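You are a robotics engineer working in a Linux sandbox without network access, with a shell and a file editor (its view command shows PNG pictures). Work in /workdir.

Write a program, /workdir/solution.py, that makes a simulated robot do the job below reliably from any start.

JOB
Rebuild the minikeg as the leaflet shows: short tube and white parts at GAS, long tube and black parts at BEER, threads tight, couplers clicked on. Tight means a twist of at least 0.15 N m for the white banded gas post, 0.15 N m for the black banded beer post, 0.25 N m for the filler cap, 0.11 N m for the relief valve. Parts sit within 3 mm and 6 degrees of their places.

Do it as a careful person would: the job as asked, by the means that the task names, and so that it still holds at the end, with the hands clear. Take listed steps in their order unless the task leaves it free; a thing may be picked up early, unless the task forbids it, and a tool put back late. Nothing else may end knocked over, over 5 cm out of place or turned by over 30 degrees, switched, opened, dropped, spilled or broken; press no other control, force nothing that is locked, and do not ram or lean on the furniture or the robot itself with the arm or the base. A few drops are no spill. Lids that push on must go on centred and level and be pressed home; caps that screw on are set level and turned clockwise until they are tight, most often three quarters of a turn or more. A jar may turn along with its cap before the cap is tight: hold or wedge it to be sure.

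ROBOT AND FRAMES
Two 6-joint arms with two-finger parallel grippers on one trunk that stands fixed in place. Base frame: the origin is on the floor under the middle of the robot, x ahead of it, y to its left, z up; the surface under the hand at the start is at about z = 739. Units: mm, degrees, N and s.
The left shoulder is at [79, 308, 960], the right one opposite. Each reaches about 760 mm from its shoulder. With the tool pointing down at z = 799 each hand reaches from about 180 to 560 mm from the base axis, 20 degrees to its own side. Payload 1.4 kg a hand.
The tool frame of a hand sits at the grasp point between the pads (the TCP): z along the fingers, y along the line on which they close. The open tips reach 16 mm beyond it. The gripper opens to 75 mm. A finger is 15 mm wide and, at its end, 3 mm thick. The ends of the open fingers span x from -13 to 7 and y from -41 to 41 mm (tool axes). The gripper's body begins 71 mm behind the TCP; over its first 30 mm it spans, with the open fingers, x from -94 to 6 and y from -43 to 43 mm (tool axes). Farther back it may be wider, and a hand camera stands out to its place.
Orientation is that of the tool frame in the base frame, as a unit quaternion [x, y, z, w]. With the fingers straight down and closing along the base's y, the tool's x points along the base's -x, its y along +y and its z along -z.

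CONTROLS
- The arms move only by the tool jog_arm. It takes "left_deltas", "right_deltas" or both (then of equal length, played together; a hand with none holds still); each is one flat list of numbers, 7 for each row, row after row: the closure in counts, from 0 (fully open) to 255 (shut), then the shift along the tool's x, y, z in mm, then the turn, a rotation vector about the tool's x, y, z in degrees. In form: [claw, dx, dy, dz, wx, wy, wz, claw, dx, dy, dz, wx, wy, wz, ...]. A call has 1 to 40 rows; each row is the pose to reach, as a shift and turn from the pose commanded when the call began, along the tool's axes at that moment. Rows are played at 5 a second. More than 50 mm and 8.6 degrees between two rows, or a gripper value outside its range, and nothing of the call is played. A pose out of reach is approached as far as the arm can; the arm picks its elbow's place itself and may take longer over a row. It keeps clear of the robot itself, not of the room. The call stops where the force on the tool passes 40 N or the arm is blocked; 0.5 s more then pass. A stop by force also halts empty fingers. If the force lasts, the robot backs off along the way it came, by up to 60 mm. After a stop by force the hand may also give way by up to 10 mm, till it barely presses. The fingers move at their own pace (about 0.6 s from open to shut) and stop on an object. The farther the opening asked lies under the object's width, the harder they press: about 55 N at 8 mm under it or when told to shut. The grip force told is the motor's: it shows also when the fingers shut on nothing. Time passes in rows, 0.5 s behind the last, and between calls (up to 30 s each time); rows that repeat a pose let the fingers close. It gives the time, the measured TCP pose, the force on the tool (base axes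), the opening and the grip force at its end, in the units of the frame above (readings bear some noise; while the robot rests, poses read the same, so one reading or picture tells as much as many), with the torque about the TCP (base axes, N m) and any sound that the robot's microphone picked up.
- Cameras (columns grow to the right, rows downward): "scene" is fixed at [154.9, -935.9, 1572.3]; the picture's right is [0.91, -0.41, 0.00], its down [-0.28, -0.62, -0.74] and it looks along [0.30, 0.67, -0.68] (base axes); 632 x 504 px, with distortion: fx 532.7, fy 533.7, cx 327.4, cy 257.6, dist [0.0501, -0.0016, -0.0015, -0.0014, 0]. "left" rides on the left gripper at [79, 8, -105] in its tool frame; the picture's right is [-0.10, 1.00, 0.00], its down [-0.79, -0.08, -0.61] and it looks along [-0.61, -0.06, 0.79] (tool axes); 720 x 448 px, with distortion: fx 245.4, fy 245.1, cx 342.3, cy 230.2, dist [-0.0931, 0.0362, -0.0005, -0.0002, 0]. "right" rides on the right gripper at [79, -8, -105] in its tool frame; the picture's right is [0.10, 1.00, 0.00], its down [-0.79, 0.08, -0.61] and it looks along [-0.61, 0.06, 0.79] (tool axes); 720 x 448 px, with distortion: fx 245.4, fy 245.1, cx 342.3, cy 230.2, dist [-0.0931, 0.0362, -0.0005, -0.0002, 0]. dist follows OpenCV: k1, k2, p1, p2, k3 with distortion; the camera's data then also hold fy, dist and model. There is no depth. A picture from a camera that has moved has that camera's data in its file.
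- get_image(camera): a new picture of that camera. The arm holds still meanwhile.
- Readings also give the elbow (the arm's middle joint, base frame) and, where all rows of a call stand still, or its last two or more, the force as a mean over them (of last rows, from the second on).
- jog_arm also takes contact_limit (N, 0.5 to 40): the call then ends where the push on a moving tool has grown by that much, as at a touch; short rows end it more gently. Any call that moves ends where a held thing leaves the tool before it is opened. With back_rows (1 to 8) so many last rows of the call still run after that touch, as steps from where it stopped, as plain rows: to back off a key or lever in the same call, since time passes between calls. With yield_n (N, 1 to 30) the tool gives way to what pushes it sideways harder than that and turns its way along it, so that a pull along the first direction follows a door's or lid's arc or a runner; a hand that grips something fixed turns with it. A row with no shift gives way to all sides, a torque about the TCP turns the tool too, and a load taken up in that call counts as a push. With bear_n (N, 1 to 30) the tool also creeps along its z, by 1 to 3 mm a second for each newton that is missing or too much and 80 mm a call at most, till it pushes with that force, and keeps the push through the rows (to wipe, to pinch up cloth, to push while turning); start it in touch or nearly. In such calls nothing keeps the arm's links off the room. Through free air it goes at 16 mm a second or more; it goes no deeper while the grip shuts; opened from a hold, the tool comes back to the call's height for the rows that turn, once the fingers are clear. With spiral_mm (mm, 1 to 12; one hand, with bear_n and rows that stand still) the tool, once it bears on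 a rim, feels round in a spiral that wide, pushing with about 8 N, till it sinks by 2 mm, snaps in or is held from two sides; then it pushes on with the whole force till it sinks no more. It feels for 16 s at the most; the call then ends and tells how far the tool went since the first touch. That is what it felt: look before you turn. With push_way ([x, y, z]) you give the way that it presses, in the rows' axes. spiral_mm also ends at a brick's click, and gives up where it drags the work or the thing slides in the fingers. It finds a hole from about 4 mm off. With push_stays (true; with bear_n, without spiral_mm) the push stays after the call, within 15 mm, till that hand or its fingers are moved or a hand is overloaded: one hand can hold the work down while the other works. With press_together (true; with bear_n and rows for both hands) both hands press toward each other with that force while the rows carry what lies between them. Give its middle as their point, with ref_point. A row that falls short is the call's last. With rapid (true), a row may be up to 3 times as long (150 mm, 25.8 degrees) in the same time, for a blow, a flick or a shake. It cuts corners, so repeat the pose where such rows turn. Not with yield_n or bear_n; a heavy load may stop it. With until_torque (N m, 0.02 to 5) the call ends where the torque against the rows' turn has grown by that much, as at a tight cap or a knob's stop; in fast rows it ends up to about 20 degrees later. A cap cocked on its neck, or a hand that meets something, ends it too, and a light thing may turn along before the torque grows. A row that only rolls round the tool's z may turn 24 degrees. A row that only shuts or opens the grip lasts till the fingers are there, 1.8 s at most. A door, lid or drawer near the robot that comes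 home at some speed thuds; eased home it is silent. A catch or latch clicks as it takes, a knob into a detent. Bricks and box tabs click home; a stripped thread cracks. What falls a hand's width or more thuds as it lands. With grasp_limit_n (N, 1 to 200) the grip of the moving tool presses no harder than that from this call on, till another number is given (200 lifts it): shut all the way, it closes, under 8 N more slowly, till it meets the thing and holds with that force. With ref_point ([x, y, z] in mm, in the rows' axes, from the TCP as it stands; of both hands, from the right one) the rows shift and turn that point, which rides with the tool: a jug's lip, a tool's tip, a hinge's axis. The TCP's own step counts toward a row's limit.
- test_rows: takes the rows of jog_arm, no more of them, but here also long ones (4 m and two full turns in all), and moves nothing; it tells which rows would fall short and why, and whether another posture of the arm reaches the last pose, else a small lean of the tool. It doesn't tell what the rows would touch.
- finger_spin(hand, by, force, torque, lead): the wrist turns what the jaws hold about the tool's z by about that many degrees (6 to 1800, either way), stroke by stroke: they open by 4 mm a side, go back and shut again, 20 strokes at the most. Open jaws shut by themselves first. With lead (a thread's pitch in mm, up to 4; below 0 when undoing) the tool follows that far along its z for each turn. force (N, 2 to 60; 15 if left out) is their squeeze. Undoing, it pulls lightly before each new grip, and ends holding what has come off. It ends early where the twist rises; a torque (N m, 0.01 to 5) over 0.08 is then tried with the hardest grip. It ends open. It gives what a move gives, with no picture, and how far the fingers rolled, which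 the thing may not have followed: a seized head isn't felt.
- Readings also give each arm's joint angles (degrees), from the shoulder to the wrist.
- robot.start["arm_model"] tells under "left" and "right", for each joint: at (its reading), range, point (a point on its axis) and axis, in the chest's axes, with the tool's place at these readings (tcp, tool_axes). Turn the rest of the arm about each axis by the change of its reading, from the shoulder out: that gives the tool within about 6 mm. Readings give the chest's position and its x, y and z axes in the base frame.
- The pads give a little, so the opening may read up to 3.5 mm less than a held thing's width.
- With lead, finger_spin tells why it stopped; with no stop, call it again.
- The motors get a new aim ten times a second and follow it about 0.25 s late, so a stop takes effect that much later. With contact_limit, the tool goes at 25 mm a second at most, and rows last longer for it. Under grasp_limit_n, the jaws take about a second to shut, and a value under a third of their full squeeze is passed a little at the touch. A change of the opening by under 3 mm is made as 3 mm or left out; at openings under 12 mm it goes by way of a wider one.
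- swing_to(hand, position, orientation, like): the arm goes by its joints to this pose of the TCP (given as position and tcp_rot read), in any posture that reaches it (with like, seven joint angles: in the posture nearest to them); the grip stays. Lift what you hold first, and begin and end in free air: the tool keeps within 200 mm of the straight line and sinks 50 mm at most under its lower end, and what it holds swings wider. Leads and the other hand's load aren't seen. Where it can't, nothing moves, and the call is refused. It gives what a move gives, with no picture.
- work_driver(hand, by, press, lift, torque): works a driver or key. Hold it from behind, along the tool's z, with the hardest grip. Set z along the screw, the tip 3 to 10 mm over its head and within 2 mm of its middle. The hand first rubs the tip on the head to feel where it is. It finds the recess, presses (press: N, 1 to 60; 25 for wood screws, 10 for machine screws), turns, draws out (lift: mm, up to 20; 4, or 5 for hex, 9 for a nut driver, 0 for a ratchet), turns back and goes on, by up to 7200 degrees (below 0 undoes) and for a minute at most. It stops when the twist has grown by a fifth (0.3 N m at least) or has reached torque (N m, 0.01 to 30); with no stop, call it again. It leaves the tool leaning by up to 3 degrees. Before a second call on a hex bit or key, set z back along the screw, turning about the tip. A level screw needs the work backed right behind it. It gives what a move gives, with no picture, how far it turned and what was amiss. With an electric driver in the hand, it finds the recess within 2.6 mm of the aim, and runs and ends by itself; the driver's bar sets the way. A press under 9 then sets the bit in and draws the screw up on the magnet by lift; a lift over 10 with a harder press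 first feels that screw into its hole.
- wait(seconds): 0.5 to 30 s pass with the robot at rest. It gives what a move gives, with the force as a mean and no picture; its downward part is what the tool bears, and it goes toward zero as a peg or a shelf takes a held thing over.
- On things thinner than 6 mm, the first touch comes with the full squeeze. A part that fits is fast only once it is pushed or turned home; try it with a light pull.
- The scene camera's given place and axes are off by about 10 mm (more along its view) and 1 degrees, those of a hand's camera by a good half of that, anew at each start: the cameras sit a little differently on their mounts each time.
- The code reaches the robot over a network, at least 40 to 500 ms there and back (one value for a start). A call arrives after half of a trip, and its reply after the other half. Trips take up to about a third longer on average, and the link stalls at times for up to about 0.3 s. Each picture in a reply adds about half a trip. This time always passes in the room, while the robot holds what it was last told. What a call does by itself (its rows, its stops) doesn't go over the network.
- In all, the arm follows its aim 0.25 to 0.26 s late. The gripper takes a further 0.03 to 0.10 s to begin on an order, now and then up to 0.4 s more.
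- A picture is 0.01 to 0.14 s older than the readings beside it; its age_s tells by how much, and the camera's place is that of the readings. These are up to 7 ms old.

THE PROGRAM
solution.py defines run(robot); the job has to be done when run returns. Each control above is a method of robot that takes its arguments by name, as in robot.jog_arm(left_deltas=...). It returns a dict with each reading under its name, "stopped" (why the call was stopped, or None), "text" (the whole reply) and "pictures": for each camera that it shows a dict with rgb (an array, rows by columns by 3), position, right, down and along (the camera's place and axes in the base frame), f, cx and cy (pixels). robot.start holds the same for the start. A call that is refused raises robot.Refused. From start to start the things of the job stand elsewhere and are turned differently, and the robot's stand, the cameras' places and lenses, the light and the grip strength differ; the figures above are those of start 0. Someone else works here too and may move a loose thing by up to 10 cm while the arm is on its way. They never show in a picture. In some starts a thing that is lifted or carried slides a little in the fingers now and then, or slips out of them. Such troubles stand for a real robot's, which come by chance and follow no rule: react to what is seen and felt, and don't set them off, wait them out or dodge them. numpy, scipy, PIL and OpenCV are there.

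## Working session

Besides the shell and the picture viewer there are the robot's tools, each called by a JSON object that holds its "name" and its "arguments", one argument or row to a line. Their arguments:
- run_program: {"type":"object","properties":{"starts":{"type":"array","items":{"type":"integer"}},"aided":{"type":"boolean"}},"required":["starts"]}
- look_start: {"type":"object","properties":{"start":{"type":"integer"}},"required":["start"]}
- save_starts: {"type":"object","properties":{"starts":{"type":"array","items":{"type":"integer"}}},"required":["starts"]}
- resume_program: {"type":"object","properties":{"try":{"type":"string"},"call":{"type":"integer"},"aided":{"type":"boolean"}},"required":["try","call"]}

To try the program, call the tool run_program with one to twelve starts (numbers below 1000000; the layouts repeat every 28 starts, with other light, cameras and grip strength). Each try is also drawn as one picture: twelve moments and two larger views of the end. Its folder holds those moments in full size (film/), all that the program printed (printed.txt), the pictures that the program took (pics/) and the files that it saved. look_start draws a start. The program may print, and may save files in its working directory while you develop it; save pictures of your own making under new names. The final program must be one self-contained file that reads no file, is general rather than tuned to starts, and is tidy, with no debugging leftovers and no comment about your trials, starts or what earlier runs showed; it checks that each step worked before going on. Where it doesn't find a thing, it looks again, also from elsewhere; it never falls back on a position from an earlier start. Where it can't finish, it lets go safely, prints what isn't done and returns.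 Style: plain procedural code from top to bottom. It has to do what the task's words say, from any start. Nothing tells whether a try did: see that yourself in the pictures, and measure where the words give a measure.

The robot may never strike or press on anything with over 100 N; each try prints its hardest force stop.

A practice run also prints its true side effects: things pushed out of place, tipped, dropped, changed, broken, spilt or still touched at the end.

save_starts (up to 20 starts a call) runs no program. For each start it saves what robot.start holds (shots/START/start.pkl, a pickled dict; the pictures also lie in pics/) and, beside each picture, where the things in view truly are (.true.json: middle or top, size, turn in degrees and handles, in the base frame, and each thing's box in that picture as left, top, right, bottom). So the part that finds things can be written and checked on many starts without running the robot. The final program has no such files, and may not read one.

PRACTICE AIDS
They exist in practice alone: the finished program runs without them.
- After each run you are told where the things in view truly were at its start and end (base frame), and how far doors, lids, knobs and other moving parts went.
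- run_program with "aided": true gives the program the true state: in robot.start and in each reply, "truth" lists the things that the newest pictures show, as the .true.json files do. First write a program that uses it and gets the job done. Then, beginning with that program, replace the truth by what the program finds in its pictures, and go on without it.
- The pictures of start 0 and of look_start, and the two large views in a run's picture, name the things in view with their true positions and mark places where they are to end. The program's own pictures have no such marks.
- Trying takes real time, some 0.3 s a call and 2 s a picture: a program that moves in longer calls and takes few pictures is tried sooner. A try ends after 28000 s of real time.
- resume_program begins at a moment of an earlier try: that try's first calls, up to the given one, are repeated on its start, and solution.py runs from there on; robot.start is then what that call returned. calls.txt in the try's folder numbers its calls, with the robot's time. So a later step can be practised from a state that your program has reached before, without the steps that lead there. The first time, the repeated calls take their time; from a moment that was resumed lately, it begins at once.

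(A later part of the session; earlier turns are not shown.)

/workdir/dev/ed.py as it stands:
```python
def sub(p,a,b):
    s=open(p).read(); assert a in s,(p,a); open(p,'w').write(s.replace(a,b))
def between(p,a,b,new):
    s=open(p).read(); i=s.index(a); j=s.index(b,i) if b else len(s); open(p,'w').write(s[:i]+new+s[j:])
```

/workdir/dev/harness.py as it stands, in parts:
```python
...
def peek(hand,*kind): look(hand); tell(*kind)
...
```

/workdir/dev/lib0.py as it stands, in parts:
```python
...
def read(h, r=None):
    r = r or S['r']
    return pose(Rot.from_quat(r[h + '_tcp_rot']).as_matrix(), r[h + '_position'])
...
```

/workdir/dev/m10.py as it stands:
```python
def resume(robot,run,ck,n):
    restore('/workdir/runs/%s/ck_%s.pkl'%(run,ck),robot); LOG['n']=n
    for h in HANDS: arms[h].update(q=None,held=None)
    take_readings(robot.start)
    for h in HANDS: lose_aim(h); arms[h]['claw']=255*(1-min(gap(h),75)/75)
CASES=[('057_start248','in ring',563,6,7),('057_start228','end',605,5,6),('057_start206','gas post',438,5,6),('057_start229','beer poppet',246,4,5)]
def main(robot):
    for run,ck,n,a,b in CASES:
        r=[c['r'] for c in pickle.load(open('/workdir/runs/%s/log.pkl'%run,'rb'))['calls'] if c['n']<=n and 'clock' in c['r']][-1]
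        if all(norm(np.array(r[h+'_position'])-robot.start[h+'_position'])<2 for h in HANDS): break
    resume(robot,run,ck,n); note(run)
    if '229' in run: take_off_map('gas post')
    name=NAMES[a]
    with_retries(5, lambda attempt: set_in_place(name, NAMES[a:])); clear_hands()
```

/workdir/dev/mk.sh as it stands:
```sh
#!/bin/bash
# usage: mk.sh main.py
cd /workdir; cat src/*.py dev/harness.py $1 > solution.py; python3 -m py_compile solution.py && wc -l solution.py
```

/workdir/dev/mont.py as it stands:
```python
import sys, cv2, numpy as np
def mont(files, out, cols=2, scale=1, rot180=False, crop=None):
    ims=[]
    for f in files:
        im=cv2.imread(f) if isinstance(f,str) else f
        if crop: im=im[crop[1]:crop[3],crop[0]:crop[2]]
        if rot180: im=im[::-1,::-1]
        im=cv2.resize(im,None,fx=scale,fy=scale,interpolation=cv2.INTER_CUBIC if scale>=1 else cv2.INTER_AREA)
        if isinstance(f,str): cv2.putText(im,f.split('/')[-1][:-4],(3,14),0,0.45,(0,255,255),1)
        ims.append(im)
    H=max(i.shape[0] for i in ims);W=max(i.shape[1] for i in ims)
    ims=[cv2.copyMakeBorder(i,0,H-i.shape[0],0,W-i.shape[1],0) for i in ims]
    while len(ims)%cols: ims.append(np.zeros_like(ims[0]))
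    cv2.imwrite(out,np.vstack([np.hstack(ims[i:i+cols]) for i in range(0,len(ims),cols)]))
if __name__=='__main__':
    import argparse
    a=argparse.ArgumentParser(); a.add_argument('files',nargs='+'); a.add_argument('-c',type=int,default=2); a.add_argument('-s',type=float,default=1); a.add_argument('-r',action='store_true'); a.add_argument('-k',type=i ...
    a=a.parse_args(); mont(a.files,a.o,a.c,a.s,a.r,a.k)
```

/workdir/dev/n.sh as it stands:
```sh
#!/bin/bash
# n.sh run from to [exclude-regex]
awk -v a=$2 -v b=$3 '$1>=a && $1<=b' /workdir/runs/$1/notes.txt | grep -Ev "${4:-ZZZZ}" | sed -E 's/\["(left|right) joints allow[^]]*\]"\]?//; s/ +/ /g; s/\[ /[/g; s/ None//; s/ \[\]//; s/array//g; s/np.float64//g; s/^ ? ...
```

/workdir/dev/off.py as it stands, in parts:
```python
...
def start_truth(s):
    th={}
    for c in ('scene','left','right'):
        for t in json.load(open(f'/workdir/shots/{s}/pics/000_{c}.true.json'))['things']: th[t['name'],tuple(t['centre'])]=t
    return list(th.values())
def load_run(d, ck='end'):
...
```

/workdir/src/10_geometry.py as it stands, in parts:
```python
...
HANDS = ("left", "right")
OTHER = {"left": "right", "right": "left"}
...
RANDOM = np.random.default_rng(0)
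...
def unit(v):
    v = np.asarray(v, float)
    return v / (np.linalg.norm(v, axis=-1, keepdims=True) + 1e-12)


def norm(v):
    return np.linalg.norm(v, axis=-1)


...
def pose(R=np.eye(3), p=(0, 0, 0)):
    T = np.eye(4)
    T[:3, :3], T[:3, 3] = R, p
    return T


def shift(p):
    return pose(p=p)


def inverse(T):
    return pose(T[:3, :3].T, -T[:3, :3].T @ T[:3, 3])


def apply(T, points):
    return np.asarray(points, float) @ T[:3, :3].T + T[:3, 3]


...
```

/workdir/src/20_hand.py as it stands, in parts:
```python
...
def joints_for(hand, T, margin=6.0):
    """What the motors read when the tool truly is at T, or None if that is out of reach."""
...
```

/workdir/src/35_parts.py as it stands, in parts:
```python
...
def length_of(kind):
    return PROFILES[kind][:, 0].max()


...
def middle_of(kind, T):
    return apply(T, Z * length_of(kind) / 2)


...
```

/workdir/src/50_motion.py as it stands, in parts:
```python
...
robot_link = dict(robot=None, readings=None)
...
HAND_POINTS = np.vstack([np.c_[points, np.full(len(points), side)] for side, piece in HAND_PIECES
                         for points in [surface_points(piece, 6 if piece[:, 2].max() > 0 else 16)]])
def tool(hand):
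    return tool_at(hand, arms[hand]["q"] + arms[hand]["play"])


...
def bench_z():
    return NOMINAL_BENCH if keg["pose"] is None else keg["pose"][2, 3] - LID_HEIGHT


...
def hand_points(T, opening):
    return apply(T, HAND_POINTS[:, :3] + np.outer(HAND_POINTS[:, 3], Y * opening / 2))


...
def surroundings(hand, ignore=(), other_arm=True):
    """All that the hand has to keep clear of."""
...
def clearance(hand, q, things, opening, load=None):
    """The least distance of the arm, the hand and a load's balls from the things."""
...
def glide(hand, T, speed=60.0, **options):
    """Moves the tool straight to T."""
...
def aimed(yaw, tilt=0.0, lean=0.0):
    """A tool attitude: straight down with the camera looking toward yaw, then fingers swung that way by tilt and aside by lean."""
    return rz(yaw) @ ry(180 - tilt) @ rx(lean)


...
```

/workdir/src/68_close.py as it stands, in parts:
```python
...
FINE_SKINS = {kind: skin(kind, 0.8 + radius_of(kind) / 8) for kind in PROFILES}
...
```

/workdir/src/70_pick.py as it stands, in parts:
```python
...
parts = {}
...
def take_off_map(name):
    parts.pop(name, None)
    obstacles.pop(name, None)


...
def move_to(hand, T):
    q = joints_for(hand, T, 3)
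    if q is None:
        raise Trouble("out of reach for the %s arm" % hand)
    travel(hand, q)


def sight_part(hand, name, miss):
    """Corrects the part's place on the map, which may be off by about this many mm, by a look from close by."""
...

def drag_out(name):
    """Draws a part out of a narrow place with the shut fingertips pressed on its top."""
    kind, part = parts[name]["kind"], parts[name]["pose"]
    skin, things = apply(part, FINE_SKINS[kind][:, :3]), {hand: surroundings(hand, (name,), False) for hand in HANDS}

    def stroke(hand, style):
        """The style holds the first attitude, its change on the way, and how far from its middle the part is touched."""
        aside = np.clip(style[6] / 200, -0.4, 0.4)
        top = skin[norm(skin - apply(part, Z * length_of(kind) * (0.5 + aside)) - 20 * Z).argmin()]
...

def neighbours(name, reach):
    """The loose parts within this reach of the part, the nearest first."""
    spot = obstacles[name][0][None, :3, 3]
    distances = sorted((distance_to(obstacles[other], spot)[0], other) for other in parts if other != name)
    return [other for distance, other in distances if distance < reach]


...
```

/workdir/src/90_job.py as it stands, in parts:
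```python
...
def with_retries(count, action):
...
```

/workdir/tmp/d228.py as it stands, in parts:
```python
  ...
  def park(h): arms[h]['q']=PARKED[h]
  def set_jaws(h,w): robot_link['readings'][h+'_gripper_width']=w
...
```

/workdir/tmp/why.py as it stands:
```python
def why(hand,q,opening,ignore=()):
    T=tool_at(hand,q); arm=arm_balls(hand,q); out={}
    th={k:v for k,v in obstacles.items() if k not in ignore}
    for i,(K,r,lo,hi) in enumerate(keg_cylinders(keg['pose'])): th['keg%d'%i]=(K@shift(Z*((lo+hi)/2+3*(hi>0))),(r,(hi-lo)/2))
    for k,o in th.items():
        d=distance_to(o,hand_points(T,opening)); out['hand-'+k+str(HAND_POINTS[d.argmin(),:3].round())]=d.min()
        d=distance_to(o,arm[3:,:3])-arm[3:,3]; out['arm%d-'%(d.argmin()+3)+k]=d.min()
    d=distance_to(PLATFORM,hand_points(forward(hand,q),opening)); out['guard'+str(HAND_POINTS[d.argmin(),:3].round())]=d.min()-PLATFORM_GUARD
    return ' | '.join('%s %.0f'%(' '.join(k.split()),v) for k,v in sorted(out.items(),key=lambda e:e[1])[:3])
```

{"name": "resume_program", "arguments": {
  "try": "runs/057_start228",
  "call": 605,
  "aided": true
}}

```text
start 228: the program ran to its end; ended at 2587 s after 346 calls; force stops 0; side effects: none; picture: runs/063_start228/film.png
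truly, at the start (base frame, mm): minikeg middle [319.0, 79.0, 807.0], turned -178.0 degrees; short gas tube middle [587.0, 134.0, 757.0], turned 70.0 degrees; poppet valve middle [546.0, 57.0, 744.0], turned -76.0 degrees; long beer tube middle [473.0, 363.0, 802.0], turned -69.0 degrees; poppet valve middle [576.0, 70.0, 744.0], turned 87.0 degrees; sealing ring middle [255.0, -87.0, 735.0], turned 152.0 degrees; white banded gas post middle [447.0, 153.0, 743.0], turned -133.0 degrees; gas coupler middle [435.0, -174.0, 744.0], turned -6.0 degrees; black banded beer post middle [187.0, 10.0, 743.0], turned -20.0 degrees; beer coupler middle [371.0, -296.0, 744.0], turned -163.0 degrees; filler cap middle [348.0, -189.0, 745.0], turned -153.0 degrees; relief valve middle [300.0, -77.0, 741.0], turned -157.0 degrees; parts block middle [366.0, 288.0, 740.0], turned -89.0 degrees; tube rack middle [484.0, 333.0, 749.0], turned -69.0 degrees
truly, at the end (base frame, mm): minikeg middle [320.0, 79.0, 807.0], turned -178.0 degrees; poppet valve middle [272.0, 106.0, 883.0], turned -69.0 degrees; long beer tube middle [271.0, 106.0, 812.0], turned -114.0 degrees; sealing ring middle [502.0, -18.0, 735.0], turned 102.0 degrees; white banded gas post middle [367.0, 109.0, 882.0], turned -39.0 degrees; gas coupler middle [435.0, -174.0, 744.0], turned -6.0 degrees; black banded beer post middle [203.0, 81.0, 743.0], turned -75.0 degrees; beer coupler middle [371.0, -296.0, 744.0], turned -163.0 degrees; filler cap middle [348.0, -189.0, 745.0], turned -153.0 degrees; relief valve middle [476.0, -369.0, 741.0], turned 104.0 degrees; parts block middle [366.0, 288.0, 740.0], turned -89.0 degrees; tube rack middle [484.0, 333.0, 749.0], turned -69.0 degrees
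Setback: no way to take the beer post
Setback: no way to take the beer post
Setback: no way to take the beer post
Setback: no way to take the beer post
Setback: no way to take the beer post
Traceback (most recent call last):
  File "solution.py", line 2483, in run
    main(Proxy(robot))
    ~~~~^^^^^^^^^^^^^^
  File "solution.py", line 2555, in main
    with_retries(5, lambda attempt: set_in_place(name, NAMES[a:])); clear_hands()
    ~~~~~~~~~~~~^^^^^^^^^^^^^^^^^^^^^^^^^^^^^^^^^^^^^^^^^^^^^^^^^^
  File "solution.py", line 2405, in with_retries
    return action(attempt)
  File "solution.py", line 2555, in <lambda>
    with_retries(5, lambda attempt: set_in_place(name, NAMES[a:])); clear_hands()
                                    ~~~~~~~~~~~~^^^^^^^^^^^^^^^^^
  File "solution.py", line 2380, in set_in_place
    insert(fetch(name, on_keg(place, HEIGHTS[kind]["mouth"])), place)
           ~~~~~^^^^^^^^^^^^^^^^^^^^^^^^^^^^^^^^^^^^^^^^^^^^^
  File "solution.py", line 1963, in fetch
    raise Trouble("no way to take the %s" % name)
<run_path>.Trouble: no way to take the beer post

cpu 764 real 1357 calls 951 MB 345
```

```bash
cd /workdir; dev/n.sh 061_start248 560 600 "anchor"; echo; dev/n.sh 062_start206 430 900 "anchor|held fit|TRUTH|box" | head -70; echo;  dev/n.sh 063_start228 600 1200 "anchor|held fit|TRUTH|box" | head -70
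```

```text
563 057_start248
565 inspect ring 51/9.3 70/22.6 333/14.4 333/14.4 333/14.5 333/14.5
565 versus ring end [0.43 37.7 14.43] tilt 32/33 err [-0.04 -0.65 -0.19]
565 park both
573 TRUTH sealing ring [-0.9 36.87 0. ] tilt 0 yaw -126.00
576 TRUTH sealing ring [-0.9 36.87 0. ] tilt 0 yaw -126.00
579 TRUTH sealing ring [-0.9 36.87 0. ] tilt 0 yaw -126.00
582 TRUTH sealing ring [-0.9 36.87 0. ] tilt 0 yaw -126.00
585 inspect ring 141/0.4 79/11.2
585 versus ring end [-0.43 37.05 0.42] tilt 1/0 err [0.37 0.2 0.42]
588 CHECKPOINT end

438 057_start206
440 inspect poppet 19/9.3 18/9.4 34/10.2 34/10.0 34/10.0 34/9.8
440 versus poppet end [47.92 -28.19 10.23] tilt 3/0 err [0.38 0.07 0.71]
440 PLAN beer post (None, np.int64(0), inf) (None, np.int64(0), inf)
443 pick fit cap 76.82 [2.66 -2.11 -1.3 -0.06 0.16 -0. ]
446 pick fit cap 59.91 [-1.89 -0.94 -0.72 -0.16 0.06 0. ]
449 pick miss 1.06
450 at grasp [-0.4 0.07 -1.03 -0.26 0.28 -0.08] width 53.30
456 PLAN beer post (None, np.int64(0), inf) (None, np.int64(0), inf)
456 DRAG [('left', (-14.2)), ('right', (2.6)), ('left', (-1.1)), ('right', (0.2))] right 2.64 [98. -10. -55. 1. 4. 10. -85.]
459 drag [2.28 2.38 0.8 ] [-0.9, -4.1, 2.4]
461 drag [0.71 -0.02 2.17] [-0.4, 0.4, 2.4]
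463 drag [-0.32 0.95 0.17] [1.1, 0.3, -1.6]
465 drag [-0.56 0.46 0.08] [1.0, 0.9, -2.2]
466 TROUBLE no way to take the beer post
472 inspect beer post
475 inspect beer post -29/-0.1 -35/15.5 -22/8.2 -22/8.1 -21/8.4 -21/8.4
479 inspect beer post -20/-0.4 -38/15.3 -35/7.2 -11/5.1 -29/7.0 -14/5.6
483 inspect beer post -8/-0.7 -14/12.3 -4/13.1 -5/13.1 -5/13.2 -5/13.1
496 LID beer post 6 -111.55
530 survey 16 ['beer post'] [[450. -424. 799.]
552 survey 26 [[155. -130. 760.]]
554 inspect poppet 37/9.4 32/9.5 44/9.9 47/10.4 45/10.5 45/10.1
554 versus poppet end [47.86 -27.93 9.41] tilt 0/0 err [0.95 -0. -0.09]
554 PLAN beer post (None, np.int64(0), inf) (None, np.int64(0), inf)
557 pick fit cap 66.45 [-0.69 0.57 -0.03 0.26 0.1 -0. ]
560 pick fit cap 77.30 [0.17 -0.23 -0.1 0.07 -0.49 -0. ]
561 pick miss 0.38
562 at grasp [-0.04 -0.27 0.41 0.06 -0.24 0.03] width 53.30
569 PLAN beer post (None, np.int64(0), inf) (None, np.int64(0), inf)
569 DRAG [('left', (-24.6)), ('right', (7.1)), ('left', (0.6)), ('right', (3.7))] right 7.10 [99. -16. -57. 4. 0. 10. -78.]
572 drag [-0.87 -0.78 0.41] [-1.5, -1.3, 2.1]
574 drag [1.3 2.02 1.41] [-2.0, -2.7, 3.4]
576 drag [1.72 1.53 0.29] [0.9, -0.1, -2.2]
578 drag [0.03 -0.37 -1.07] [2.1, 2.3, -1.8]
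579 TROUBLE no way to take the beer post
585 inspect beer post
588 inspect beer post -20/8.0 -21/8.1 -18/7.8 -18/7.7 -17/7.7 -19/7.8
592 inspect beer post -22/-0.1 -38/15.0 -16/11.8 -17/11.9 -17/10.9 -16/11.8
596 inspect beer post -5/-0.3 -8/17.2 -22/8.9 -22/8.8 -0/17.3 -22/8.8
609 LID beer post 6 -84.58
643 survey 16 ['beer post'] [[450. -428. 799.]
666 survey 26 ['beer post'] [[336. -374. 799.]
717 survey 50 [[134. -136. 760.]]
719 inspect poppet
723 inspect poppet 30/9.4 32/9.4 46/9.8 43/9.6 47/10.0 40/9.6
723 versus poppet end [47.02 -28.45 9.99] tilt 5/0 err [1.16 0.04 0.43]
723 PLAN beer post (None, np.int64(0), inf) (None, np.int64(0), inf)
727 pick fit cap 63.67 [0.26 0.76 -0.78 0.3 -0.18 0. ]
730 pick fit cap 57.44 [-0.35 0.26 -0.55 -0.07 0.14 0. ]
732 pick miss 0.49
733 at grasp [-0.13 -0.31 -0.34 0.14 -0.08 -0.06] width 52.20
739 PLAN beer post (None, np.int64(0), inf) (None, np.int64(0), inf)
739 DRAG [('left', (-44.4)), ('right', (-28.8)), ('left', (-37.5)), ('right', (-35.0))] right -28.76 [-108. -26. 71. -7. 20. 3. -6
739 TROUBLE no way to take the beer post
744 inspect beer post
747 inspect beer post -27/-1.1 -36/13.9 -5/4.9 -12/5.0 -2/5.1 -8/5.3
751 inspect beer post -34/2.9 -30/15.8 -19/9.5 -19/9.2 -19/9.4 -19/9.4
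755 inspect beer post -50/4.7 -47/13.6 -22/1.6 -43/7.5 -24/3.8 -43/7.4
768 LID beer post 6 -89.91
802 survey 16 [[134. -138. 760.]]
802 survey 16 [[134. -138. 760.]]
804 inspect poppet
808 inspect poppet 22/9.2 30/9.4 34/9.6 32/9.5 42/9.8 35/9.5
808 versus poppet end [47.52 -27.72 9.77] tilt 4/0 err [1.45 0.16 0.24]
808 PLAN beer post (None, np.int64(0), inf) (None, np.int64(0), inf)
812 pick fit cap 70.88 [-1.56 -0.08 0.01 0.49 -0.25 -0. ]
815 pick fit cap 69.79 [-0.18 -0.29 0.04 -0.08 -0.2 0. ]
819 pick miss 0.86
820 at grasp [-1.13 -0.03 0.14 -0.82 -0.15 0.05] width 52.20

605 057_start228
607 inspect beer post 0/4.5 0/15.0 0/9.0 0/9.0 0/9.0 0/9.0
611 inspect beer post -26/4.1 -23/16.7 -11/9.6 -11/9.7 -9/9.6 -9/9.6
615 inspect beer post -20/0.9 -29/13.2 -25/12.1 -27/12.5 -26/12.3 -38/7.5
619 inspect beer post -28/-0.6 -43/16.0 -18/9.6 -17/9.6 -17/9.7 -20/7.3
632 LID beer post 6 -103.77
666 survey 16 [[202. 85. 750.]]
667 survey 16 [[203. 82. 750.]]
669 inspect poppet 0/9.5 0/17.0 0/11.0 0/11.0 0/11.0 0/11.0
672 inspect poppet 24/9.4 31/9.4 47/9.6 47/9.6 48/9.6 41/9.5
672 versus poppet end [47.03 -27.88 9.62] tilt 2/0 err [0.18 0.42 1.11]
672 PLAN beer post (None, np.int64(0), inf) (None, np.int64(0), inf)
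672 DRAG [('left', (-1.6)), ('right', (-8.2)), ('left', (-4.3)), ('right', (-7.4))] left -1.62 [45. -41. 32. -5. 7. -7. 60.]
672 TROUBLE no way to take the beer post
678 inspect beer post 0/4.5 0/15.0 0/9.0 0/9.0 0/9.0 0/9.0
681 inspect beer post -22/3.6 -17/13.6 -25/13.2 -15/2.6 -15/9.3 -14/9.0
685 inspect beer post -12/0.1 1/16.2 1/15.1 1/15.7 1/15.1 1/15.1
689 inspect beer post -29/5.0 -14/12.1 -13/12.2 -13/12.1 -13/12.1 -13/12.1
702 LID beer post 6 -85.48
736 survey 16 [[201. 80. 750.]]
737 survey 16 [[201. 80. 750.]]
739 inspect poppet 0/9.5 0/17.0 0/11.0 0/11.0 0/11.0 0/11.0
742 inspect poppet 13/9.3 21/9.4 32/9.6 35/9.7 25/9.7 24/9.5
742 versus poppet end [47.53 -27.18 9.69] tilt 3/0 err [0.21 0.85 1.17]
742 PLAN beer post (None, np.int64(0), inf) (None, np.int64(0), inf)
742 DRAG [('left', (-4.9)), ('right', (-7.7)), ('left', (-3.6)), ('right', (-7.8))] left -4.95 [47. -48. 25. 9. 5. -5. 27.]
742 TROUBLE no way to take the beer post
747 inspect beer post 0/4.5 0/15.0 0/9.0 0/9.0 0/9.0 0/9.0
750 inspect beer post -26/-0.3 -36/15.7 -23/6.6 -22/6.6 -16/6.2 -24/6.7
754 inspect beer post -1/0.8 -22/17.1 -12/10.4 -25/9.8 -26/9.7 -26/9.7
758 inspect beer post -25/-0.2 -16/22.2 -14/9.4 -11/9.7 -13/9.4 -13/9.7
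771 LID beer post 6 -108.56
805 survey 16 [[202. 82. 750.]]
806 survey 16 [[202. 78. 750.]]
808 inspect poppet 0/9.5 0/17.0 0/11.0 0/11.0 0/11.0 0/11.0
811 inspect poppet 8/8.9 9/9.0 34/9.4 32/9.3 41/9.5 42/9.5
811 versus poppet end [47.78 -27.68 9.52] tilt 3/0 err [0.32 0.57 1. ]
811 PLAN beer post (None, np.int64(0), inf) (None, np.int64(0), inf)
811 DRAG [('left', (-8.7)), ('right', (-7.1)), ('left', (-11.4)), ('right', (-7.8))] right -7.10 [96. 64. -3. 1. -3. -5. -0.]
811 TROUBLE no way to take the beer post
816 inspect beer post 0/4.5 0/15.0 0/9.0 0/9.0 0/9.0 0/9.0
819 inspect beer post -31/7.9 -37/14.3 -25/7.4 -24/7.3 -9/7.2 -24/7.3
823 inspect beer post -21/-0.2 -5/9.9 -16/9.6 -4/9.7 -4/9.7 -7/10.7
827 inspect beer post -25/-0.2 -23/18.6 -20/9.2 -19/8.9 -22/9.5 -19/8.9
840 LID beer post 6 -133.20
872 survey 15 [[181. 76. 750.]]
873 survey 15 [[181. 76. 750.]]
875 inspect poppet 0/9.5 0/17.0 0/11.0 0/11.0 0/11.0 0/11.0
878 inspect poppet 11/9.1 30/9.4 24/9.1 37/9.5 43/9.7 30/9.3
878 versus poppet end [47.61 -27.36 9.66] tilt 5/0 err [-0.26 0.58 1.12]
878 PLAN beer post (None, np.int64(0), inf) (None, np.int64(0), inf)
878 DRAG [('left', (-8.6)), ('right', (-8.4)), ('left', (-9.1)), ('right', (-9.0))] right -8.44 [104. 64. -14. -10. -0. -2. 1.]
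878 TROUBLE no way to take the beer post
883 inspect beer post 0/4.5 0/15.0 0/9.0 0/9.0 0/9.0 0/9.0
886 inspect beer post -20/1.0 -7/16.3 -7/15.0 -2/15.2 -3/15.0 -3/15.2
890 inspect beer post -24/-0.3 -16/20.8 -1/8.1 -1/8.0 -0/8.1 -8/8.8
894 inspect beer post -20/-0.2 -22/16.6 -18/9.0 -20/8.9 -20/9.0 -20/8.9
907 LID beer post 6 -94.98
941 survey 16 [[201. 79. 750.]]
942 survey 16 [[201. 79. 750.]]
944 inspect poppet 0/9.5 0/17.0 0/11.0 0/11.0 0/11.0 0/11.0
947 inspect poppet 3/8.9 5/8.8 4/8.7 6/8.7 2/8.7 7/9.0
951 inspect poppet 12/9.0 9/8.9 32/9.4 32/9.3 29/9.3 19/9.3
951 versus poppet end [48.22 -28.55 9.37] tilt 4/0 err [0.56 0.66 0.85]
951 PLAN beer post (None, np.int64(0), inf) (None, np.int64(0), inf)
951 DRAG [('left', (-7.0)), ('right', (-7.7)), ('left', (-5.4)), ('right', (-7.5))] left -5.35 [48. -48. 25. 17. 1. -14. 21.]
951 TROUBLE no way to take the beer post
951 CHECKPOINT end
```

```bash
cd /workdir; cat dev/off.py | head -40; grep -n -B1 -A14 "^HAND_PIECES\|^FINGER" src/20_hand.py | head -50; grep -n "JOINT_M..\b.*=" src/10_geometry.py; ls tmp/*.py | tr '\n' ' '
```

```text
import glob,pickle,sys,time,json,os
sys.path.insert(0,'/workdir/dev')
for _f in sorted(glob.glob('/workdir/src/*.py')): exec(compile(open(_f).read(),_f,'exec'))
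from mont import mont
np.set_printoptions(precision=2,suppress=True,linewidth=170)
def overlay(view,sets,centre=None,half=60,scale=4,gamma=1):
    im=view['rgb'][...,::-1]
    im=(255*(np.clip(im,0,255)/255)**gamma).astype(np.uint8)
    if centre is None: u0=v0=0
    else:
        c=pixels(view,centre); u0,v0=int(np.clip(c[0],0,im.shape[1]))-half,int(np.clip(c[1],0,im.shape[0]))-half
        im=cv2.copyMakeBorder(im,half,half,half,half,0)[v0+half:v0+3*half,u0+half:u0+3*half]
    im=cv2.resize(im,None,fx=scale,fy=scale,interpolation=cv2.INTER_CUBIC)
    for P,col in zip(sets,[(0,255,0),(0,0,255),(255,255,0),(255,0,255)]*9):
        for u,v in np.clip((pixels(view,P)-[u0,v0]+.5)*scale-.5,-99,9999): cv2.circle(im,(int(round(u)),int(round(v))),0 if scale<2 else 1,col,-1)
    return im[::-1,::-1].copy() if view['name']!='scene' else im
def start_truth(s):
    th={}
    for c in ('scene','left','right'):
        for t in json.load(open(f'/workdir/shots/{s}/pics/000_{c}.true.json'))['things']: th[t['name'],tuple(t['centre'])]=t
    return list(th.values())
def load_run(d, ck='end'):
    d=d if os.path.isdir(d) else '/workdir/runs/'+d
    L=pickle.load(open(d+'/log.pkl','rb'))
    n,st=pickle.load(open(d+'/ck_%s.pkl'%ck,'rb'))
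    for k,v in st.items():
        if k in globals():
            g=globals()[k]; g.clear(); (g.update if isinstance(g,dict) else g.extend)(v)
    robot_link['readings']=[c['r'] for c in L['calls'] if c['n']<=n and 'clock' in c['r']][-1]
    L['dir']=d
    fs=sorted(glob.glob(d+'/pics/*.png'),key=lambda f:int(os.path.basename(f).split('_')[0]))
    for v,f in zip(L['views'][::-1],fs[::-1]): v['file']=f; assert v['name'] in f
    return L
def get_view(L,v,replace=True):
    if isinstance(v,int): v=[x for x in L['views'] if x['n']==v][0]
    f=v['file']
    v=dict(v,rgb=cv2.imread(f)[...,::-1].copy())
    v['brightness']=float(np.median(v['rgb'][::8,::8]))
    if not replace: errors.update(v['errors']); keg.update(v['keg'])
    place_view(v)
6-# Sections through a finger in tool axes: z, front x, back x, thickness.
7:FINGER = np.array([[16.3, 4.3, -10.8, 3.4], [6.3, 4.7, -19.8, 4.9], [-3.7, 5.1, -26.5, 6.2], [-13.7, 5.6, -32.9, 7.9],
8-                   [-23.7, 6.0, -39.3, 11.8], [-33.7, 6.4, -45.9, 15.4], [-43.7, 6.8, -53.2, 19.2], [-53.7, 7.2, -70.0, 22.6]])
9-# An arm's errors, six numbers each: joint offsets, joint sag per N m, the step of its foot, the step of its camera.
10-ERROR_MEAN = np.array([[0, 0.3, -0.5, 0.5, 0, 0], [0, 0.04, 0.1, 0.3, 0.3, 0], [-1, 0, 1, 0, 0, 0], [0] * 6])
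11-ERROR_SPREAD = np.array([[0.7, 0.7, 0.7, 3, 2, 2.6], [0.001, 0.015, 0.05, 0.2, 0.2, 0.001], [1.5, 1.5, 1.5, 0.35, 0.35, 0.01],
12-                         [3.5, 3.5, 7.5, 0.45, 0.45, 0.45]])
13-# The readings are trimmed to be about right in the usual posture, but by no more than so many degrees at any joint.
14-USUAL_POSTURE, MOST_TRIM = np.array([0, 20, 100, 60, 0, 0.0]), 7.8
15-errors = {hand: ERROR_MEAN.copy() for hand in HANDS}
16-
17-
18-def bent(hand, q, error):
19-    return q + error[0] + error[1] * gravity_torque(hand, q)
20-
21-
--
67-# Convex pieces of a hand: the side of the finger that they ride on (0: none), and their corners.
68:HAND_PIECES = [(side, piece) for side in (-1, 1) for piece in
69-               (finger_piece(0, 3, side), finger_piece(3, 7, side), corners((-94, 8), (0, side * 27), (-71, -53)))]
70:HAND_PIECES += [(0, corners((-94, 8), (-43, 43), (-101, -60))), (0, corners((-74, -14), (-30, 30), (-200, -101))),
71-                (0, corners((-14, 76), (-11, 11), (-128, -114))), (0, apply(pose(ry(-38), (87.5, 0, -118)), corners((-11, 11), (-19, 19), (-12, 12))))]
72-HAND_PLANES = [(side, np.unique(ConvexHull(piece).equations.round(5), axis=0)) for side, piece in HAND_PIECES]
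73-
74-
75-def hand_hulls(tool, gap, margin):
76-    return [(tool @ shift(Y * side * gap / 2), planes, margin) for side, planes in HAND_PLANES]
77-
78-
79-def finger_outline(hand, gap):
80-    """The fingers' edges as the hand's own camera sees them."""
81-    rows = [line([7.5, MIRROR[hand] * -10 - 8, -60.2], [7.5, MIRROR[hand] * -10 + 8, -60.2], -1, 1.5)] if gap > 70 else []
82-    for side in (-1, 1):
83-        z, front, back, thick = FINGER.T
84-        outer = np.c_[front, side * (gap / 2 + thick), z]
104:JOINT_MIN = np.array([-120, -45, 26, -88, -80, -118.0])
105:JOINT_MAX = np.array([120, 118, 172, 88, 80, 118.0])
tmp/d206.py tmp/d214.py tmp/d228.py tmp/e.py tmp/fp.py tmp/lay.py tmp/ps.py tmp/q.py tmp/q2.py tmp/t.py tmp/why.py 
```

```bash
cd /workdir; cat tmp/d206.py; cat tmp/lay.py | head -20; python3 - <<'EOF'
exec(open('/workdir/dev/off.py').read())
import os
rows=[]
for s in sorted(int(d) for d in os.listdir('shots') if d.isdigit()):
    try: th=start_truth(s)
    except Exception: continue
    m=min(th,key=lambda t:t['centre'][0]); rows.append((m['centre'][0],s,s%28,m['name']))
print(len(rows)); print(sorted(rows)[:14])
EOF
```

```text
exec(open('/workdir/dev/off.py').read())
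exec(open("/workdir/tmp/why.py").read())
L=load_run('057_start206','gas post'); name='beer post'; take_off_map('cap')
sk = apply(parts[name]["pose"], SKINS[name][:, :3]); top = sk[sk[:, 2] > sk[:, 2].max() - 1].mean(0); print(top,bench_z())
for hand in HANDS:
    things=surroundings(hand,(name,),False); res=[]
    for _ in range(6000):
        a=RANDOM.uniform(-1, 1, 3) * [180, 80, 80]; R=aimed(*a)
        T = pose(R, top - R @ (-3, 0, 16)); T[2, 3] += top[2] - hand_points(T, 0)[HAND_POINTS[:, 2] > 10, 2].min()
        q=joints_for(hand,T,4)
        if q is not None: res.append((clearance(hand,q,things,0),a,q,T))
    res.sort(key=lambda r:-r[0]); print(hand,len(res))
    for c,a,q,T in res[:4]:
        poses = [backed(T), shift(X * 30 - Z * 4) @ T, shift(X * 45 + Z * 15) @ T]; qs=[joints_for(hand,P,4) for P in poses]
        print("%.1f"%c,q.round(),why(hand,q,0,(name,)))
exec(open('/workdir/dev/off.py').read())
for s in range(28):
    th=start_truth(s); o=[]
    P=[t for t in th if t['name'] in KIND]
    for t in P:
        k=KIND[t['name']]
        if k in('short tube','long tube','poppet') and t['tilt']>20: o.append('%s@%d,%d,%d t%d'%(k[:5],*t['centre'],t['tilt']))
        if k in ('cap','ring') and t['tilt']>5: o.append('%s t%d'%(k,t['tilt']))
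    for a,b in itertools.combinations(P,2):
        d=norm((np.array(a['centre'])-b['centre'])[:2])
        if d<42: o.append('[%s/%s %.0f]'%(KIND[a['name']],KIND[b['name']],d))
    print(s,len(P),*o)
114
[(153.0, 10, 10, 'black banded beer post'), (153.0, 38, 10, 'black banded beer post'), (153.0, 178, 10, 'black banded beer post'), (180.0, 7, 7, 'poppet valve'), (180.0, 119, 7, 'poppet valve'), (180.0, 147, 7, 'poppet valve'), (180.0, 175, 7, 'poppet valve'), (187.0, 4, 4, 'black banded beer post'), (187.0, 116, 4, 'black banded beer post'), (187.0, 144, 4, 'black banded beer post'), (187.0, 172, 4, 'black banded beer post'), (192.0, 159, 19, 'poppet valve'), (194.0, 3, 3, 'white banded gas post'), (194.0, 115, 3, 'white banded gas post')]
```

```bash
cd /workdir; cat > tmp/e.py <<'EOF'
exec(open('/workdir/dev/ed.py').read())
s=open('src/70_pick.py').read()
a=s.index('def drag_out'); b=s.index('def neighbours')
s=s[:a]+'''def plan_drag(name):
    """The best stroke, bred from random ones, that draws the part out of a narrow place with the shut fingertips hooked over its top."""
    kind, part = parts[name]["kind"], parts[name]["pose"]
    skin, things = apply(part, FINE_SKINS[kind][:, :3]), {hand: surroundings(hand, (name,), False) for hand in HANDS}

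    def stroke(hand, style):
        """The style holds the first attitude, its change on the way, and how far from its middle and past its top the part is touched."""
        aside, past = np.clip(style[6] / 200, -0.35, 0.35), np.clip(style[7] / 10, 0, 9)
        top = skin[norm(skin - apply(part, Z * length_of(kind) * (0.5 + aside)) - 20 * Z).argmin()]
        first, last, poses, space = aimed(*style[:3]), aimed(*style[:3] + style[3:6]), [], 4.0
        way = -unit(first[:, 2] * [1, 1, 0])
        for R, out, up in ((last, 35, 15), (first, -past, 2), (first, -past, -7), (last, 35, -9)):
            T = pose(R, top + way * out - R @ (-3, 0, 15))
            T[2, 3] += max(top[2] + up, bench_z() + 2) - hand_points(T, 0)[HAND_POINTS[:, 2] > 10, 2].min()
            q = joints_for(hand, T, 3)
            if q is None:
                return dict(worth=-np.inf, space=-np.inf, hand=hand, style=style)
            poses, space = poses + [T], min(space, clearance(hand, q, things[hand], 0) + 3 * (up < 0))
        worth = space + past + 3 * way[0] - 5 * abs(aside) - norm(style[3:6]) / 20
        return dict(worth=worth, space=space, hand=hand, style=style, poses=poses)
    tribes = [[stroke(hand, RANDOM.uniform(-1, 1, 8) * [180, 80, 80, 10, 10, 10, 80, 80]) for _ in range(600)] for hand in HANDS * 2]
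    for width in np.geomspace(15, 1, 40):
        tribes = [sorted(ways, key=lambda way: -way["worth"])[:5] for ways in tribes]
        tribes = [ways + [stroke(way["hand"], RANDOM.normal(way["style"], width)) for way in ways * 8] for ways in tribes]
    note("DRAG", [(ways[0]["hand"], round(ways[0]["space"], 1), np.round(ways[0]["style"])) for ways in tribes])
    return max(sum(tribes, []), key=lambda way: way["worth"])


def drag_out(name):
    plan = plan_drag(name)
    if plan["space"] > -6:
        hand = plan["hand"]
        park(OTHER[hand])
        set_jaws(hand, 0)
        move_to(hand, plan["poses"][0])
        for T in plan["poses"][1:] + plan["poses"][:1]:
            glide(hand, T, 20, free=False)
            note("  drag", (tool(hand) - T)[:3, 3], robot_link["readings"][hand + "_force"], robot_link["readings"]["stopped"])
            peek(hand)


'''+s[b:]
open('src/70_pick.py','w').write(s)
EOF
python3 tmp/e.py; cat > tmp/d206.py <<'EOF'
exec(open('/workdir/dev/off.py').read())
exec(open("/workdir/tmp/why.py").read())
note=print
L=load_run('057_start206','gas post'); name='beer post'; take_off_map('cap')
print(middle_of(name,parts[name]['pose']),bench_z())
t=time.time(); p=plan_drag(name); print(time.time()-t)
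for T in p['poses']:
    q=joints_for(p['hand'],T,0); print(T[:3,3],q.round(),why(p['hand'],q,0,(name,)))
EOF
python3 tmp/d206.py | sed 's/np.float64//g; s/array//g; s/  */ /g'
```

```text
[ 150.63 -132.97 759.86] 746.9584442865378
DRAG [('left', (-37.1), ([ 1., -67., 22., 11., 13., -5., 51., 60.])), ('right', (3.4), ([ 95., -6., -64., 4., -3., 15., 51., -55.])), ('left', (-38.6), ([-74., -1., 60., 26., 40., 6., 8., 89.])), ('right', (0.9), ([ 99., -10., -62., -1., -2., 11., -31., 18.]))]
40.47828006744385
[ 199.85 -130.98 802.79] [ 44. 56. 91. 84. -21. -57.] hand-keg8[ -14. -30. -175.] 12 | arm13-keg8 13 | guard[-11. 3. 16.] 17
[ 165.73 -139.99 786.98] [ 44. 61. 94. 85. -27. -65.] guard[-7. 7. -5.] 1 | hand-keg8[ -14. -30. -200.] 2 | arm12-keg8 5
[ 165.73 -139.99 777.98] [ 44. 63. 94. 84. -27. -65.] hand-keg8[ -14. -30. -200.] 2 | arm12-keg8 3 | hand-bench[-94. -43. -60.] 5
[ 199.85 -130.98 778.79] [ 44. 60. 90. 81. -21. -57.] hand-keg8[ -14. -30. -200.] 3 | arm13-keg8 10 | hand-bench[-94. -43. -60.] 12
```

```bash
cd /workdir; cat > tmp/e.py <<'EOF'
exec(open('/workdir/dev/ed.py').read())
sub('src/70_pick.py','aside, past = np.clip(style[6] / 200, -0.35, 0.35), np.clip(style[7] / 10, 0, 9)','aside, past = np.clip(style[6] / 100, -0.4, 0.4), min(abs(style[7]) / 5, 9)')
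sub('src/70_pick.py','[180, 80, 80, 10, 10, 10, 80, 80]','[180, 80, 80, 10, 10, 10, 40, 40]')
sub('src/70_pick.py','[], 4.0','[], 2.0')
sub('src/70_pick.py','worth = space + past + 3 * way[0] - 5 * abs(aside)','worth = space + 1.5 * past + 3 * way[0] - 5 * abs(aside)')
EOF
python3 tmp/e.py; python3 tmp/d206.py | sed 's/np.float64//g; s/array//g; s/  */ /g'
```

```text
[ 150.63 -132.97 759.86] 746.9584442865378
DRAG [('left', (-18.2), ([-48., 4., 74., 8., -12., -5., 25., 18.])), ('right', (0.2), ([ 94., -4., -66., -11., -21., 19., 30., -39.])), ('left', (-12.2), ([-41., 16., 83., -6., 22., -20., 26., 56.])), ('right', (0.1), ([100., -10., -63., 1., -3., 12., -44., -34.]))]
38.97280979156494
[ 194.31 -118. 800.57] [ 43. 58. 89. 83. -23. -40.] arm13-keg8 7 | hand-keg8[ -14. -30. -175.] 9 | guard[ 4. 3. 16.] 12
[ 154.48 -123.81 781.15] [ 44. 63. 94. 85. -35. -70.] guard[ 6. 8. -14.] 0 | arm12-keg8 1 | hand-keg8[ -14. -30. -200.] 1
[ 154.48 -123.81 772.15] [ 44. 65. 93. 84. -35. -70.] arm14-bench -2 | arm12-keg8 0 | hand-keg8[ -14. -30. -200.] 1
[ 194.31 -118. 776.57] [ 43. 62. 88. 80. -23. -40.] hand-keg8[ -14. -30. -200.] -2 | hand-bench[-94. -43. -60.] -2 | arm13-keg8 6
```

```bash
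cd /workdir; cat > tmp/e.py <<'EOF'
exec(open('/workdir/dev/ed.py').read())
sub('src/70_pick.py','''        hand = plan["hand"]
        park(OTHER[hand])
        set_jaws(hand, 0)
        move_to(hand, plan["poses"][0])
        for T in plan["poses"][1:] + plan["poses"][:1]:
            glide(hand, T, 20, free=False)
''','''        hand, start = plan["hand"], parts[name]["pose"]
        park(OTHER[hand])
        set_jaws(hand, 0)
        move_to(hand, plan["poses"][0])
        sight_part(hand, name, 3.0)
        step = (apply(parts[name]["pose"] @ inverse(start), plan["top"]) - plan["top"]) * [1, 1, 0]
        for T in plan["poses"][1:] + plan["poses"][:1]:
            glide(hand, shift(step) @ T, 20, free=False)
''')
sub('src/70_pick.py','style=style, poses=poses)','style=style, poses=poses, top=top)')
sub('dev/m10.py','with_retries(5,','with_retries(4,')
sub('dev/m10.py',"    if '229' in run","    if '206' in run: parts.pop('cap')\n    if '229' in run")
EOF
python3 tmp/e.py; sed -i "/if '206' in run/d" dev/m10.py; cat src/65_find.py | sed -n 215,343p
```

```text
    odds = view["odds"][uv[..., 1], uv[..., 0], rows[index, 7:].astype(int)] * view["open"][uv[..., 1], uv[..., 0]]
    return ((which == np.arange(len(poses))[:, None]) * areas) @ odds * ODDS_STEP


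def match_colours(views, kind, T):
    """The pose about T at which the part suits the views' colours best, and its score."""
    bulk = apply(T, np.average(SKINS[kind][:, :3], 0, SKINS[kind][:, 6]))
    poses = [T] if upright(T) else [turned_about(middle_of(kind, T), yaw, shift((middle_of(kind, T) - bulk) * [1, 1, 0]) @ T) for yaw in range(0, 360, 15)]
    steps = np.linspace(-1, 1, 7) * (7 if upright(T) else min(length_of(kind) / 3.5, 12))
    offsets = corners(steps, steps, [0])
    slack = np.maximum(norm(offsets[:, None] - offsets) - 3, 0) ** 2 * 0.5 * radius_of(kind)
    total = sum((colour_scores(view, kind, poses, offsets)[:, None] - slack).max(2) for view in views) / (len(views) + 0.5)
    i, j = np.unravel_index(total.argmax(), total.shape)
    return total[i, j], shift(offsets[j]) @ poses[i]


def band_darkness(view, T):
    """How much darker a post's band is than the steel on both sides of it."""
    facing = heading(apply(inverse(T), view["camera"][:3, 3]))
    points = apply(T, [[rz(facing + turn) @ (11, 0, z) for turn in range(-40, 41, 10)] for z in range(8, 38)])
    seen = visible(view, points.reshape(-1, 3)).reshape(points.shape[:2]).all(0)
    if seen.sum() < 5:
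        return DARK_BAND
    lightness = np.log(sample(view["rgb"], pixels(view, points[:, seen])).mean((1, 2)) + 8)
    return max(min(lightness[k - 8:k].max(), lightness[k:k + 8].max()) - lightness[k] for k in range(9, 20))


def right_colour(view, kind, T):
    """Above zero if the part looks more like its kind than like its twin of the other colour."""
    if "post" in kind:
        return (band_darkness(view, T) - DARK_BAND) * (1 if "beer" in kind else -1)
    twin = kind.replace("gas", "beer") if "gas" in kind else kind.replace("beer", "gas")
    return (colour_scores(view, kind, [T]) - colour_scores(view, twin, [T])).item()


def appraise(view, kind, T):
    """Fits the part to one view; adds whether its colour is right, the score of its edges, and the share of bare bench round it."""
    fit = fit_part([view], kind, T, (3.5, 3.5, 0.1, 0.1, 0.1, 5), (8, 3, 2))
    middle = middle_of(kind, fit["pose"])
    halo = circle(np.hypot(length_of(kind) / 2, radius_of(kind)) + 4)[:, :3] @ turn_onto(Z, view["camera"][:3, 3] - middle).T + middle
    score = pose_scores(edge_odds(view, middle, length_of(kind) / 2 + radius_of(kind) + 25), kind, fit["pose"], fit["pose"][None]).item()
    bare = 1 - sample(view["strange"] * view["open"], pixels(view, halo[None])).mean()
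    return dict(fit, colour=right_colour(view, kind, fit["pose"]), score=score, bare=bare)


def both_ways(kind, T):
    """The pose, and the same end for end if the part lies and its ends look much alike."""
    alike = not upright(T) and kind.endswith(("post", "tube", "cap"))
    return [T, turned_about(middle_of(kind, T), 180, T)] if alike else [T]


def has_room(kind, T):
    """Whether a part at T would be clear of all that has been found."""
    axis = apply(T, np.outer(np.linspace(0.3 if upright(T) else 0.1, 0.9, 9), Z * length_of(kind)))
    things = surroundings("left", ("bench", "ring", "unseen"), False)
    if kind == "poppet" and "ring" in parts and np.abs(norm((axis - parts["ring"]["pose"][:3, 3])[:, :2]) - 24.5).min() < 5:
        return False
    return kind == "ring" or min(distance_to(thing, axis).min() for thing in things) > 1


def guesses_for(views, kind, tilt, places):
    """The likeliest poses for a part at this tilt, each with its weight and the views that show it best."""
    height, racked = radius_of(kind) if tilt % 180 else length_of(kind), kind == "long tube" and not tilt
    mark = (bench_z() + min((10, 24, 52, 75), key=lambda z: abs(z - height)), 22 * (kind == "ring"), min((6, 12, 27), key=lambda r: abs(r - radius_of(kind))))
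    if mark not in places:
        holes = [(x, y, 1.0) for x, y, _ in apply(obstacles["rack"][0], [RACK_HOLE * Y, -RACK_HOLE * Y])]
        places[mark] = holes if racked else likely_places(views, *mark)
    guesses = []
    for x, y, salience in places[mark]:
        best = best_views(views, (x, y, mark[0]) + corners((-1, 1), (-1, 1), [0]) * (mark[2] + 2), 4)
        if best:
            score, T = match_colours(best, kind, shift(Z * RACK_FLOOR * racked) @ resting(kind, (x, y), 0, tilt))
            usual = 0.4 if tilt and radius_of(kind) < 8 else 1.0
            if has_room(kind, T) and (score > 0 or radius_of(kind) < 11):
                guesses.append((max(score, 100) ** 0.5 * salience ** 2 * usual * len(best) / (len(best) + 1), T, best))
    return [(weight, each, best) for weight, T, best in sorted(guesses, key=lambda guess: -guess[0])[:6] for each in both_ways(kind, T)]


def find_parts(views, names):
    """Puts the parts that the views show on the map, the large ones first; gives the places that deserve another look."""
    places, doubtful = {}, []
    for large in (True, False):
        found = []
        for kind in [kind for kind in PROFILES if kind in map(kind_of, names) and (radius_of(kind) > 8) == large]:
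            for weight, T, best in [guess for tilt in STANCES[kind] for guess in guesses_for(views, kind, tilt, places)]:
                fits = [appraise(view, kind, T) for view in best]
                match, colour, score, bare = [np.mean([fit[key] for fit in fits]) for key in ("match", "colour", "score", "bare")]
                merit = weight * (match - 0.35) * bare ** 2 * (0.6 + 0.5 * np.tanh((score - SEEN) / 8))
                if "ALL" in globals(): ALL.append(dict(kind=kind, pose=fits[0]["pose"], score=np.mean([f["score"] for f in fits]), mk=weight, n=len(best), match=match, colour=colour, bare=bare, f=10*merit*(colour>=0)))
                if match > 0.42 and bare > 0.55 and colour >= 0 and score > -SEEN:
                    found.append((merit, kind, fits[0]["pose"]))
        for merit, kind, T in sorted(found, key=lambda entry: -entry[0]):
            for name in [name for name in names if kind_of(name) == kind and name not in parts and has_room(kind, T)][:1]:
                put_down_on_map(name, kind, T)
                screen_off_part(views, kind, T)
                doubtful += [middle_of(kind, T)] * int(merit < (1.5 if large else 0.7))
    if any(name not in parts for name in names):
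        things = surroundings("left", ("bench", "unseen"), False)
        for _, *spot in sorted((-salience, x, y, mark[0]) for mark in places for x, y, salience in places[mark]):
            if min(distance_to(thing, np.array([spot]))[0] for thing in things) > 8 and all(norm(spot - other) > 50 for other in doubtful):
                doubtful.append(np.array(spot))
    return doubtful[:6]


def look_closely(spot):
    hand = "left" if spot[1] > 0 else "right"
    park(OTHER[hand])
    choices = viewpoints(hand, spot, (170, 280), 12, aside=35)
    points = spot + corners((-25, 0, 25), (-25, 0, 25), [0])
    return views_from(hand, sorted(choices, key=lambda q: -coverage(imagined(hand, q), points).sum())[:2])


def survey(names, views):
    """Looks over the bench till these parts are on the map, or three rounds haven't shown them."""
    obstacles["unseen"] = (shift((500, 0, bench_z() + 45)), (900, 1500, 100))
    for attempt in range(3):
        for name in list(parts):
            take_off_map(name)
        for hand in HANDS if attempt != 1 else ():
            park(OTHER[hand])
            views = views + sweep(hand, views if attempt == 0 else [])
        judged = [bench_view(view) for view in views]
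        find_furniture(judged)
        spots = find_parts(judged, names)
        note("survey", len(views), [name for name in names if name not in parts], np.round(spots))
        if attempt == 2 or len(parts) == len(names) and (attempt or not spots):
            break
        views = views + [view for spot in spots for view in look_closely(spot)]
    del obstacles["unseen"]
```

```bash
cd /workdir; sed -i 's/with_retries(4,/with_retries(3,/' dev/m10.py; dev/mk.sh dev/m10.py
```

```text
2562 solution.py
```

{"name": "resume_program", "arguments": {
  "try": "runs/057_start206",
  "call": 438,
  "aided": true
}}

```text
start 206: the program ran to its end; ended at 1746 s after 248 calls; force stops 0; side effects: none; picture: runs/064_start206/film.png
truly, at the start (base frame, mm): minikeg middle [414.0, -147.0, 818.0], turned 162.0 degrees; short gas tube middle [563.0, 1.0, 768.0], turned -124.0 degrees; poppet valve middle [393.0, -1.0, 756.0], turned -98.0 degrees; long beer tube middle [445.0, 134.0, 813.0], turned -97.0 degrees; poppet valve middle [159.0, -70.0, 756.0], turned -22.0 degrees; sealing ring middle [184.0, -393.0, 746.0], turned -26.0 degrees; white banded gas post middle [245.0, 54.0, 755.0], turned 0.0 degrees; gas coupler middle [349.0, -378.0, 756.0], turned -20.0 degrees; black banded beer post middle [153.0, -130.0, 755.0], turned 115.0 degrees; beer coupler middle [441.0, -433.0, 756.0], turned -164.0 degrees; filler cap middle [249.0, -196.0, 756.0], turned 117.0 degrees; relief valve middle [310.0, 115.0, 752.0], turned -124.0 degrees; parts block middle [355.0, 102.0, 751.0], turned -96.0 degrees; tube rack middle [442.0, 102.0, 760.0], turned -97.0 degrees; leaflet middle [627.0, -483.0, 875.0], turned -96.0 degrees
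truly, at the end (base frame, mm): minikeg middle [414.0, -147.0, 818.0], turned 162.0 degrees; sealing ring middle [184.0, -393.0, 746.0], turned -26.0 degrees; white banded gas post middle [469.0, -135.0, 893.0], turned -45.0 degrees; gas coupler middle [349.0, -378.0, 756.0], turned -20.0 degrees; black banded beer post middle [376.0, -106.0, 900.0], turned 163.0 degrees; beer coupler middle [441.0, -433.0, 756.0], turned -164.0 degrees; filler cap middle [266.0, -290.0, 756.0], turned 91.0 degrees; relief valve middle [310.0, 115.0, 752.0], turned -124.0 degrees
Setback: no way to take the beer post
Setback: no way to take the beer post
cpu 558 real 1011 calls 686 MB 340
```

```bash
cd /workdir; W=330 dev/n.sh 064_start206 430 900 "anchor|held fit|TRUTH|box|inspect|versus|cap|grasp|miss|LID" | head -60
```

```text
438 057_start206
440 PLAN beer post (None, np.int64(0), inf) (None, np.int64(0), inf)
454 PLAN beer post (None, np.int64(0), inf) (None, np.int64(0), inf)
454 DRAG [('left', (-39.7), ([2., -69., 21., 3., 30., 1., 29., 66.])), ('right', (-6.1), ([95., -4., -66., -2., 8., 27., 8., 41.])), ('left', (-8.5), ([-42., 18., 83., -3., 8., -10., -34., 68.])), ('right', (-0.4), ([100., -8., -62., -13., -12., 22., -41., 29.]))]
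457 pick fit beer post 33.39 [2. -1.84 -0.65 0. -1.43 6.45]
458 drag [5.64 4.99 0.49] [-1.1, -1.0, 0.7]
460 drag [3.7 3.41 3.82] [-2.2, -2.7, 3.0]
462 drag [2.22 2.56 0.91] [1.8, 1.3, -3.0]
464 drag [3.24 2.69 -0.52] [2.0, 1.3, -2.4]
465 TROUBLE no way to take the beer post
529 survey 16 [[155. -131. 760.]]
529 survey 16 [[155. -132. 760.]]
535 PLAN beer post (None, np.int64(0), inf) (None, np.int64(0), inf)
551 PLAN beer post (None, np.int64(0), inf) (None, np.int64(0), inf)
551 DRAG [('left', (-4.8), ([-42., 14., 81., -13., 23., -32., -39., -52.])), ('right', (0.8), ([100., -11., -63., -41., 3., 53., -60., 72.])), ('left', (-4.8), ([-42., 15., 81., -2., 6., -5., -53., 49.])), ('right', (0.7), ([99., -13., -63., 10., 1., 16., -39., 49.]))]
554 pick fit beer post 20.88 [1.28 -2.03 -0.32 -0. -0.78 -0.36]
555 drag [2.04 1.28 1.05] [-0.5, 0.5, 1.8]
557 drag [3.97 3.57 2.34] [-1.6, -1.2, 3.1]
559 drag [-0.85 2.19 -0.24] [1.7, 1.3, -3.0]
561 drag [2.87 0.6 -0.89] [1.4, 1.3, -2.5]
562 TROUBLE no way to take the beer post
625 survey 15 [[163. -129. 760.]]
625 survey 15 [[163. -129. 760.]]
631 PLAN beer post (None, np.int64(0), inf) ('right', ([-2., -27., 4., 5., -1., -0.]), (6.5))
635 pick fit beer post 0.00 [0. 0. 0. 0. 0. 0.]
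638 pick fit beer post 0.00 [0. 0. 0. 0. 0. 0.]
647 PLAN beer post ('left', ([-48, 0]), (6.5)) ('left', ([-48, 0]), (6.5))
651 pick fit beer post 54.66 [-5.64 -0.37 -0.41 0. 9.89 13.41]
654 pick fit beer post 57.96 [-2.3 0.44 -0.42 0. 0.31 0.11]
675 lower 5 tip [-0.9 -0.03 8.11] axis [0.76 -0.48] F [-0.4, 0.9, 2.6] w 24.50 ['head pan, tilt: [-23.9, 63.3]']
678 lower 4 tip [-0.57 0.72 7.9 ] axis [1.07 -0.84] F [-0.8, -0.6, 2.0] w 24.50 ['head pan, tilt: [-23.9, 63.3]']
683 park both
686 CHECKPOINT end
```

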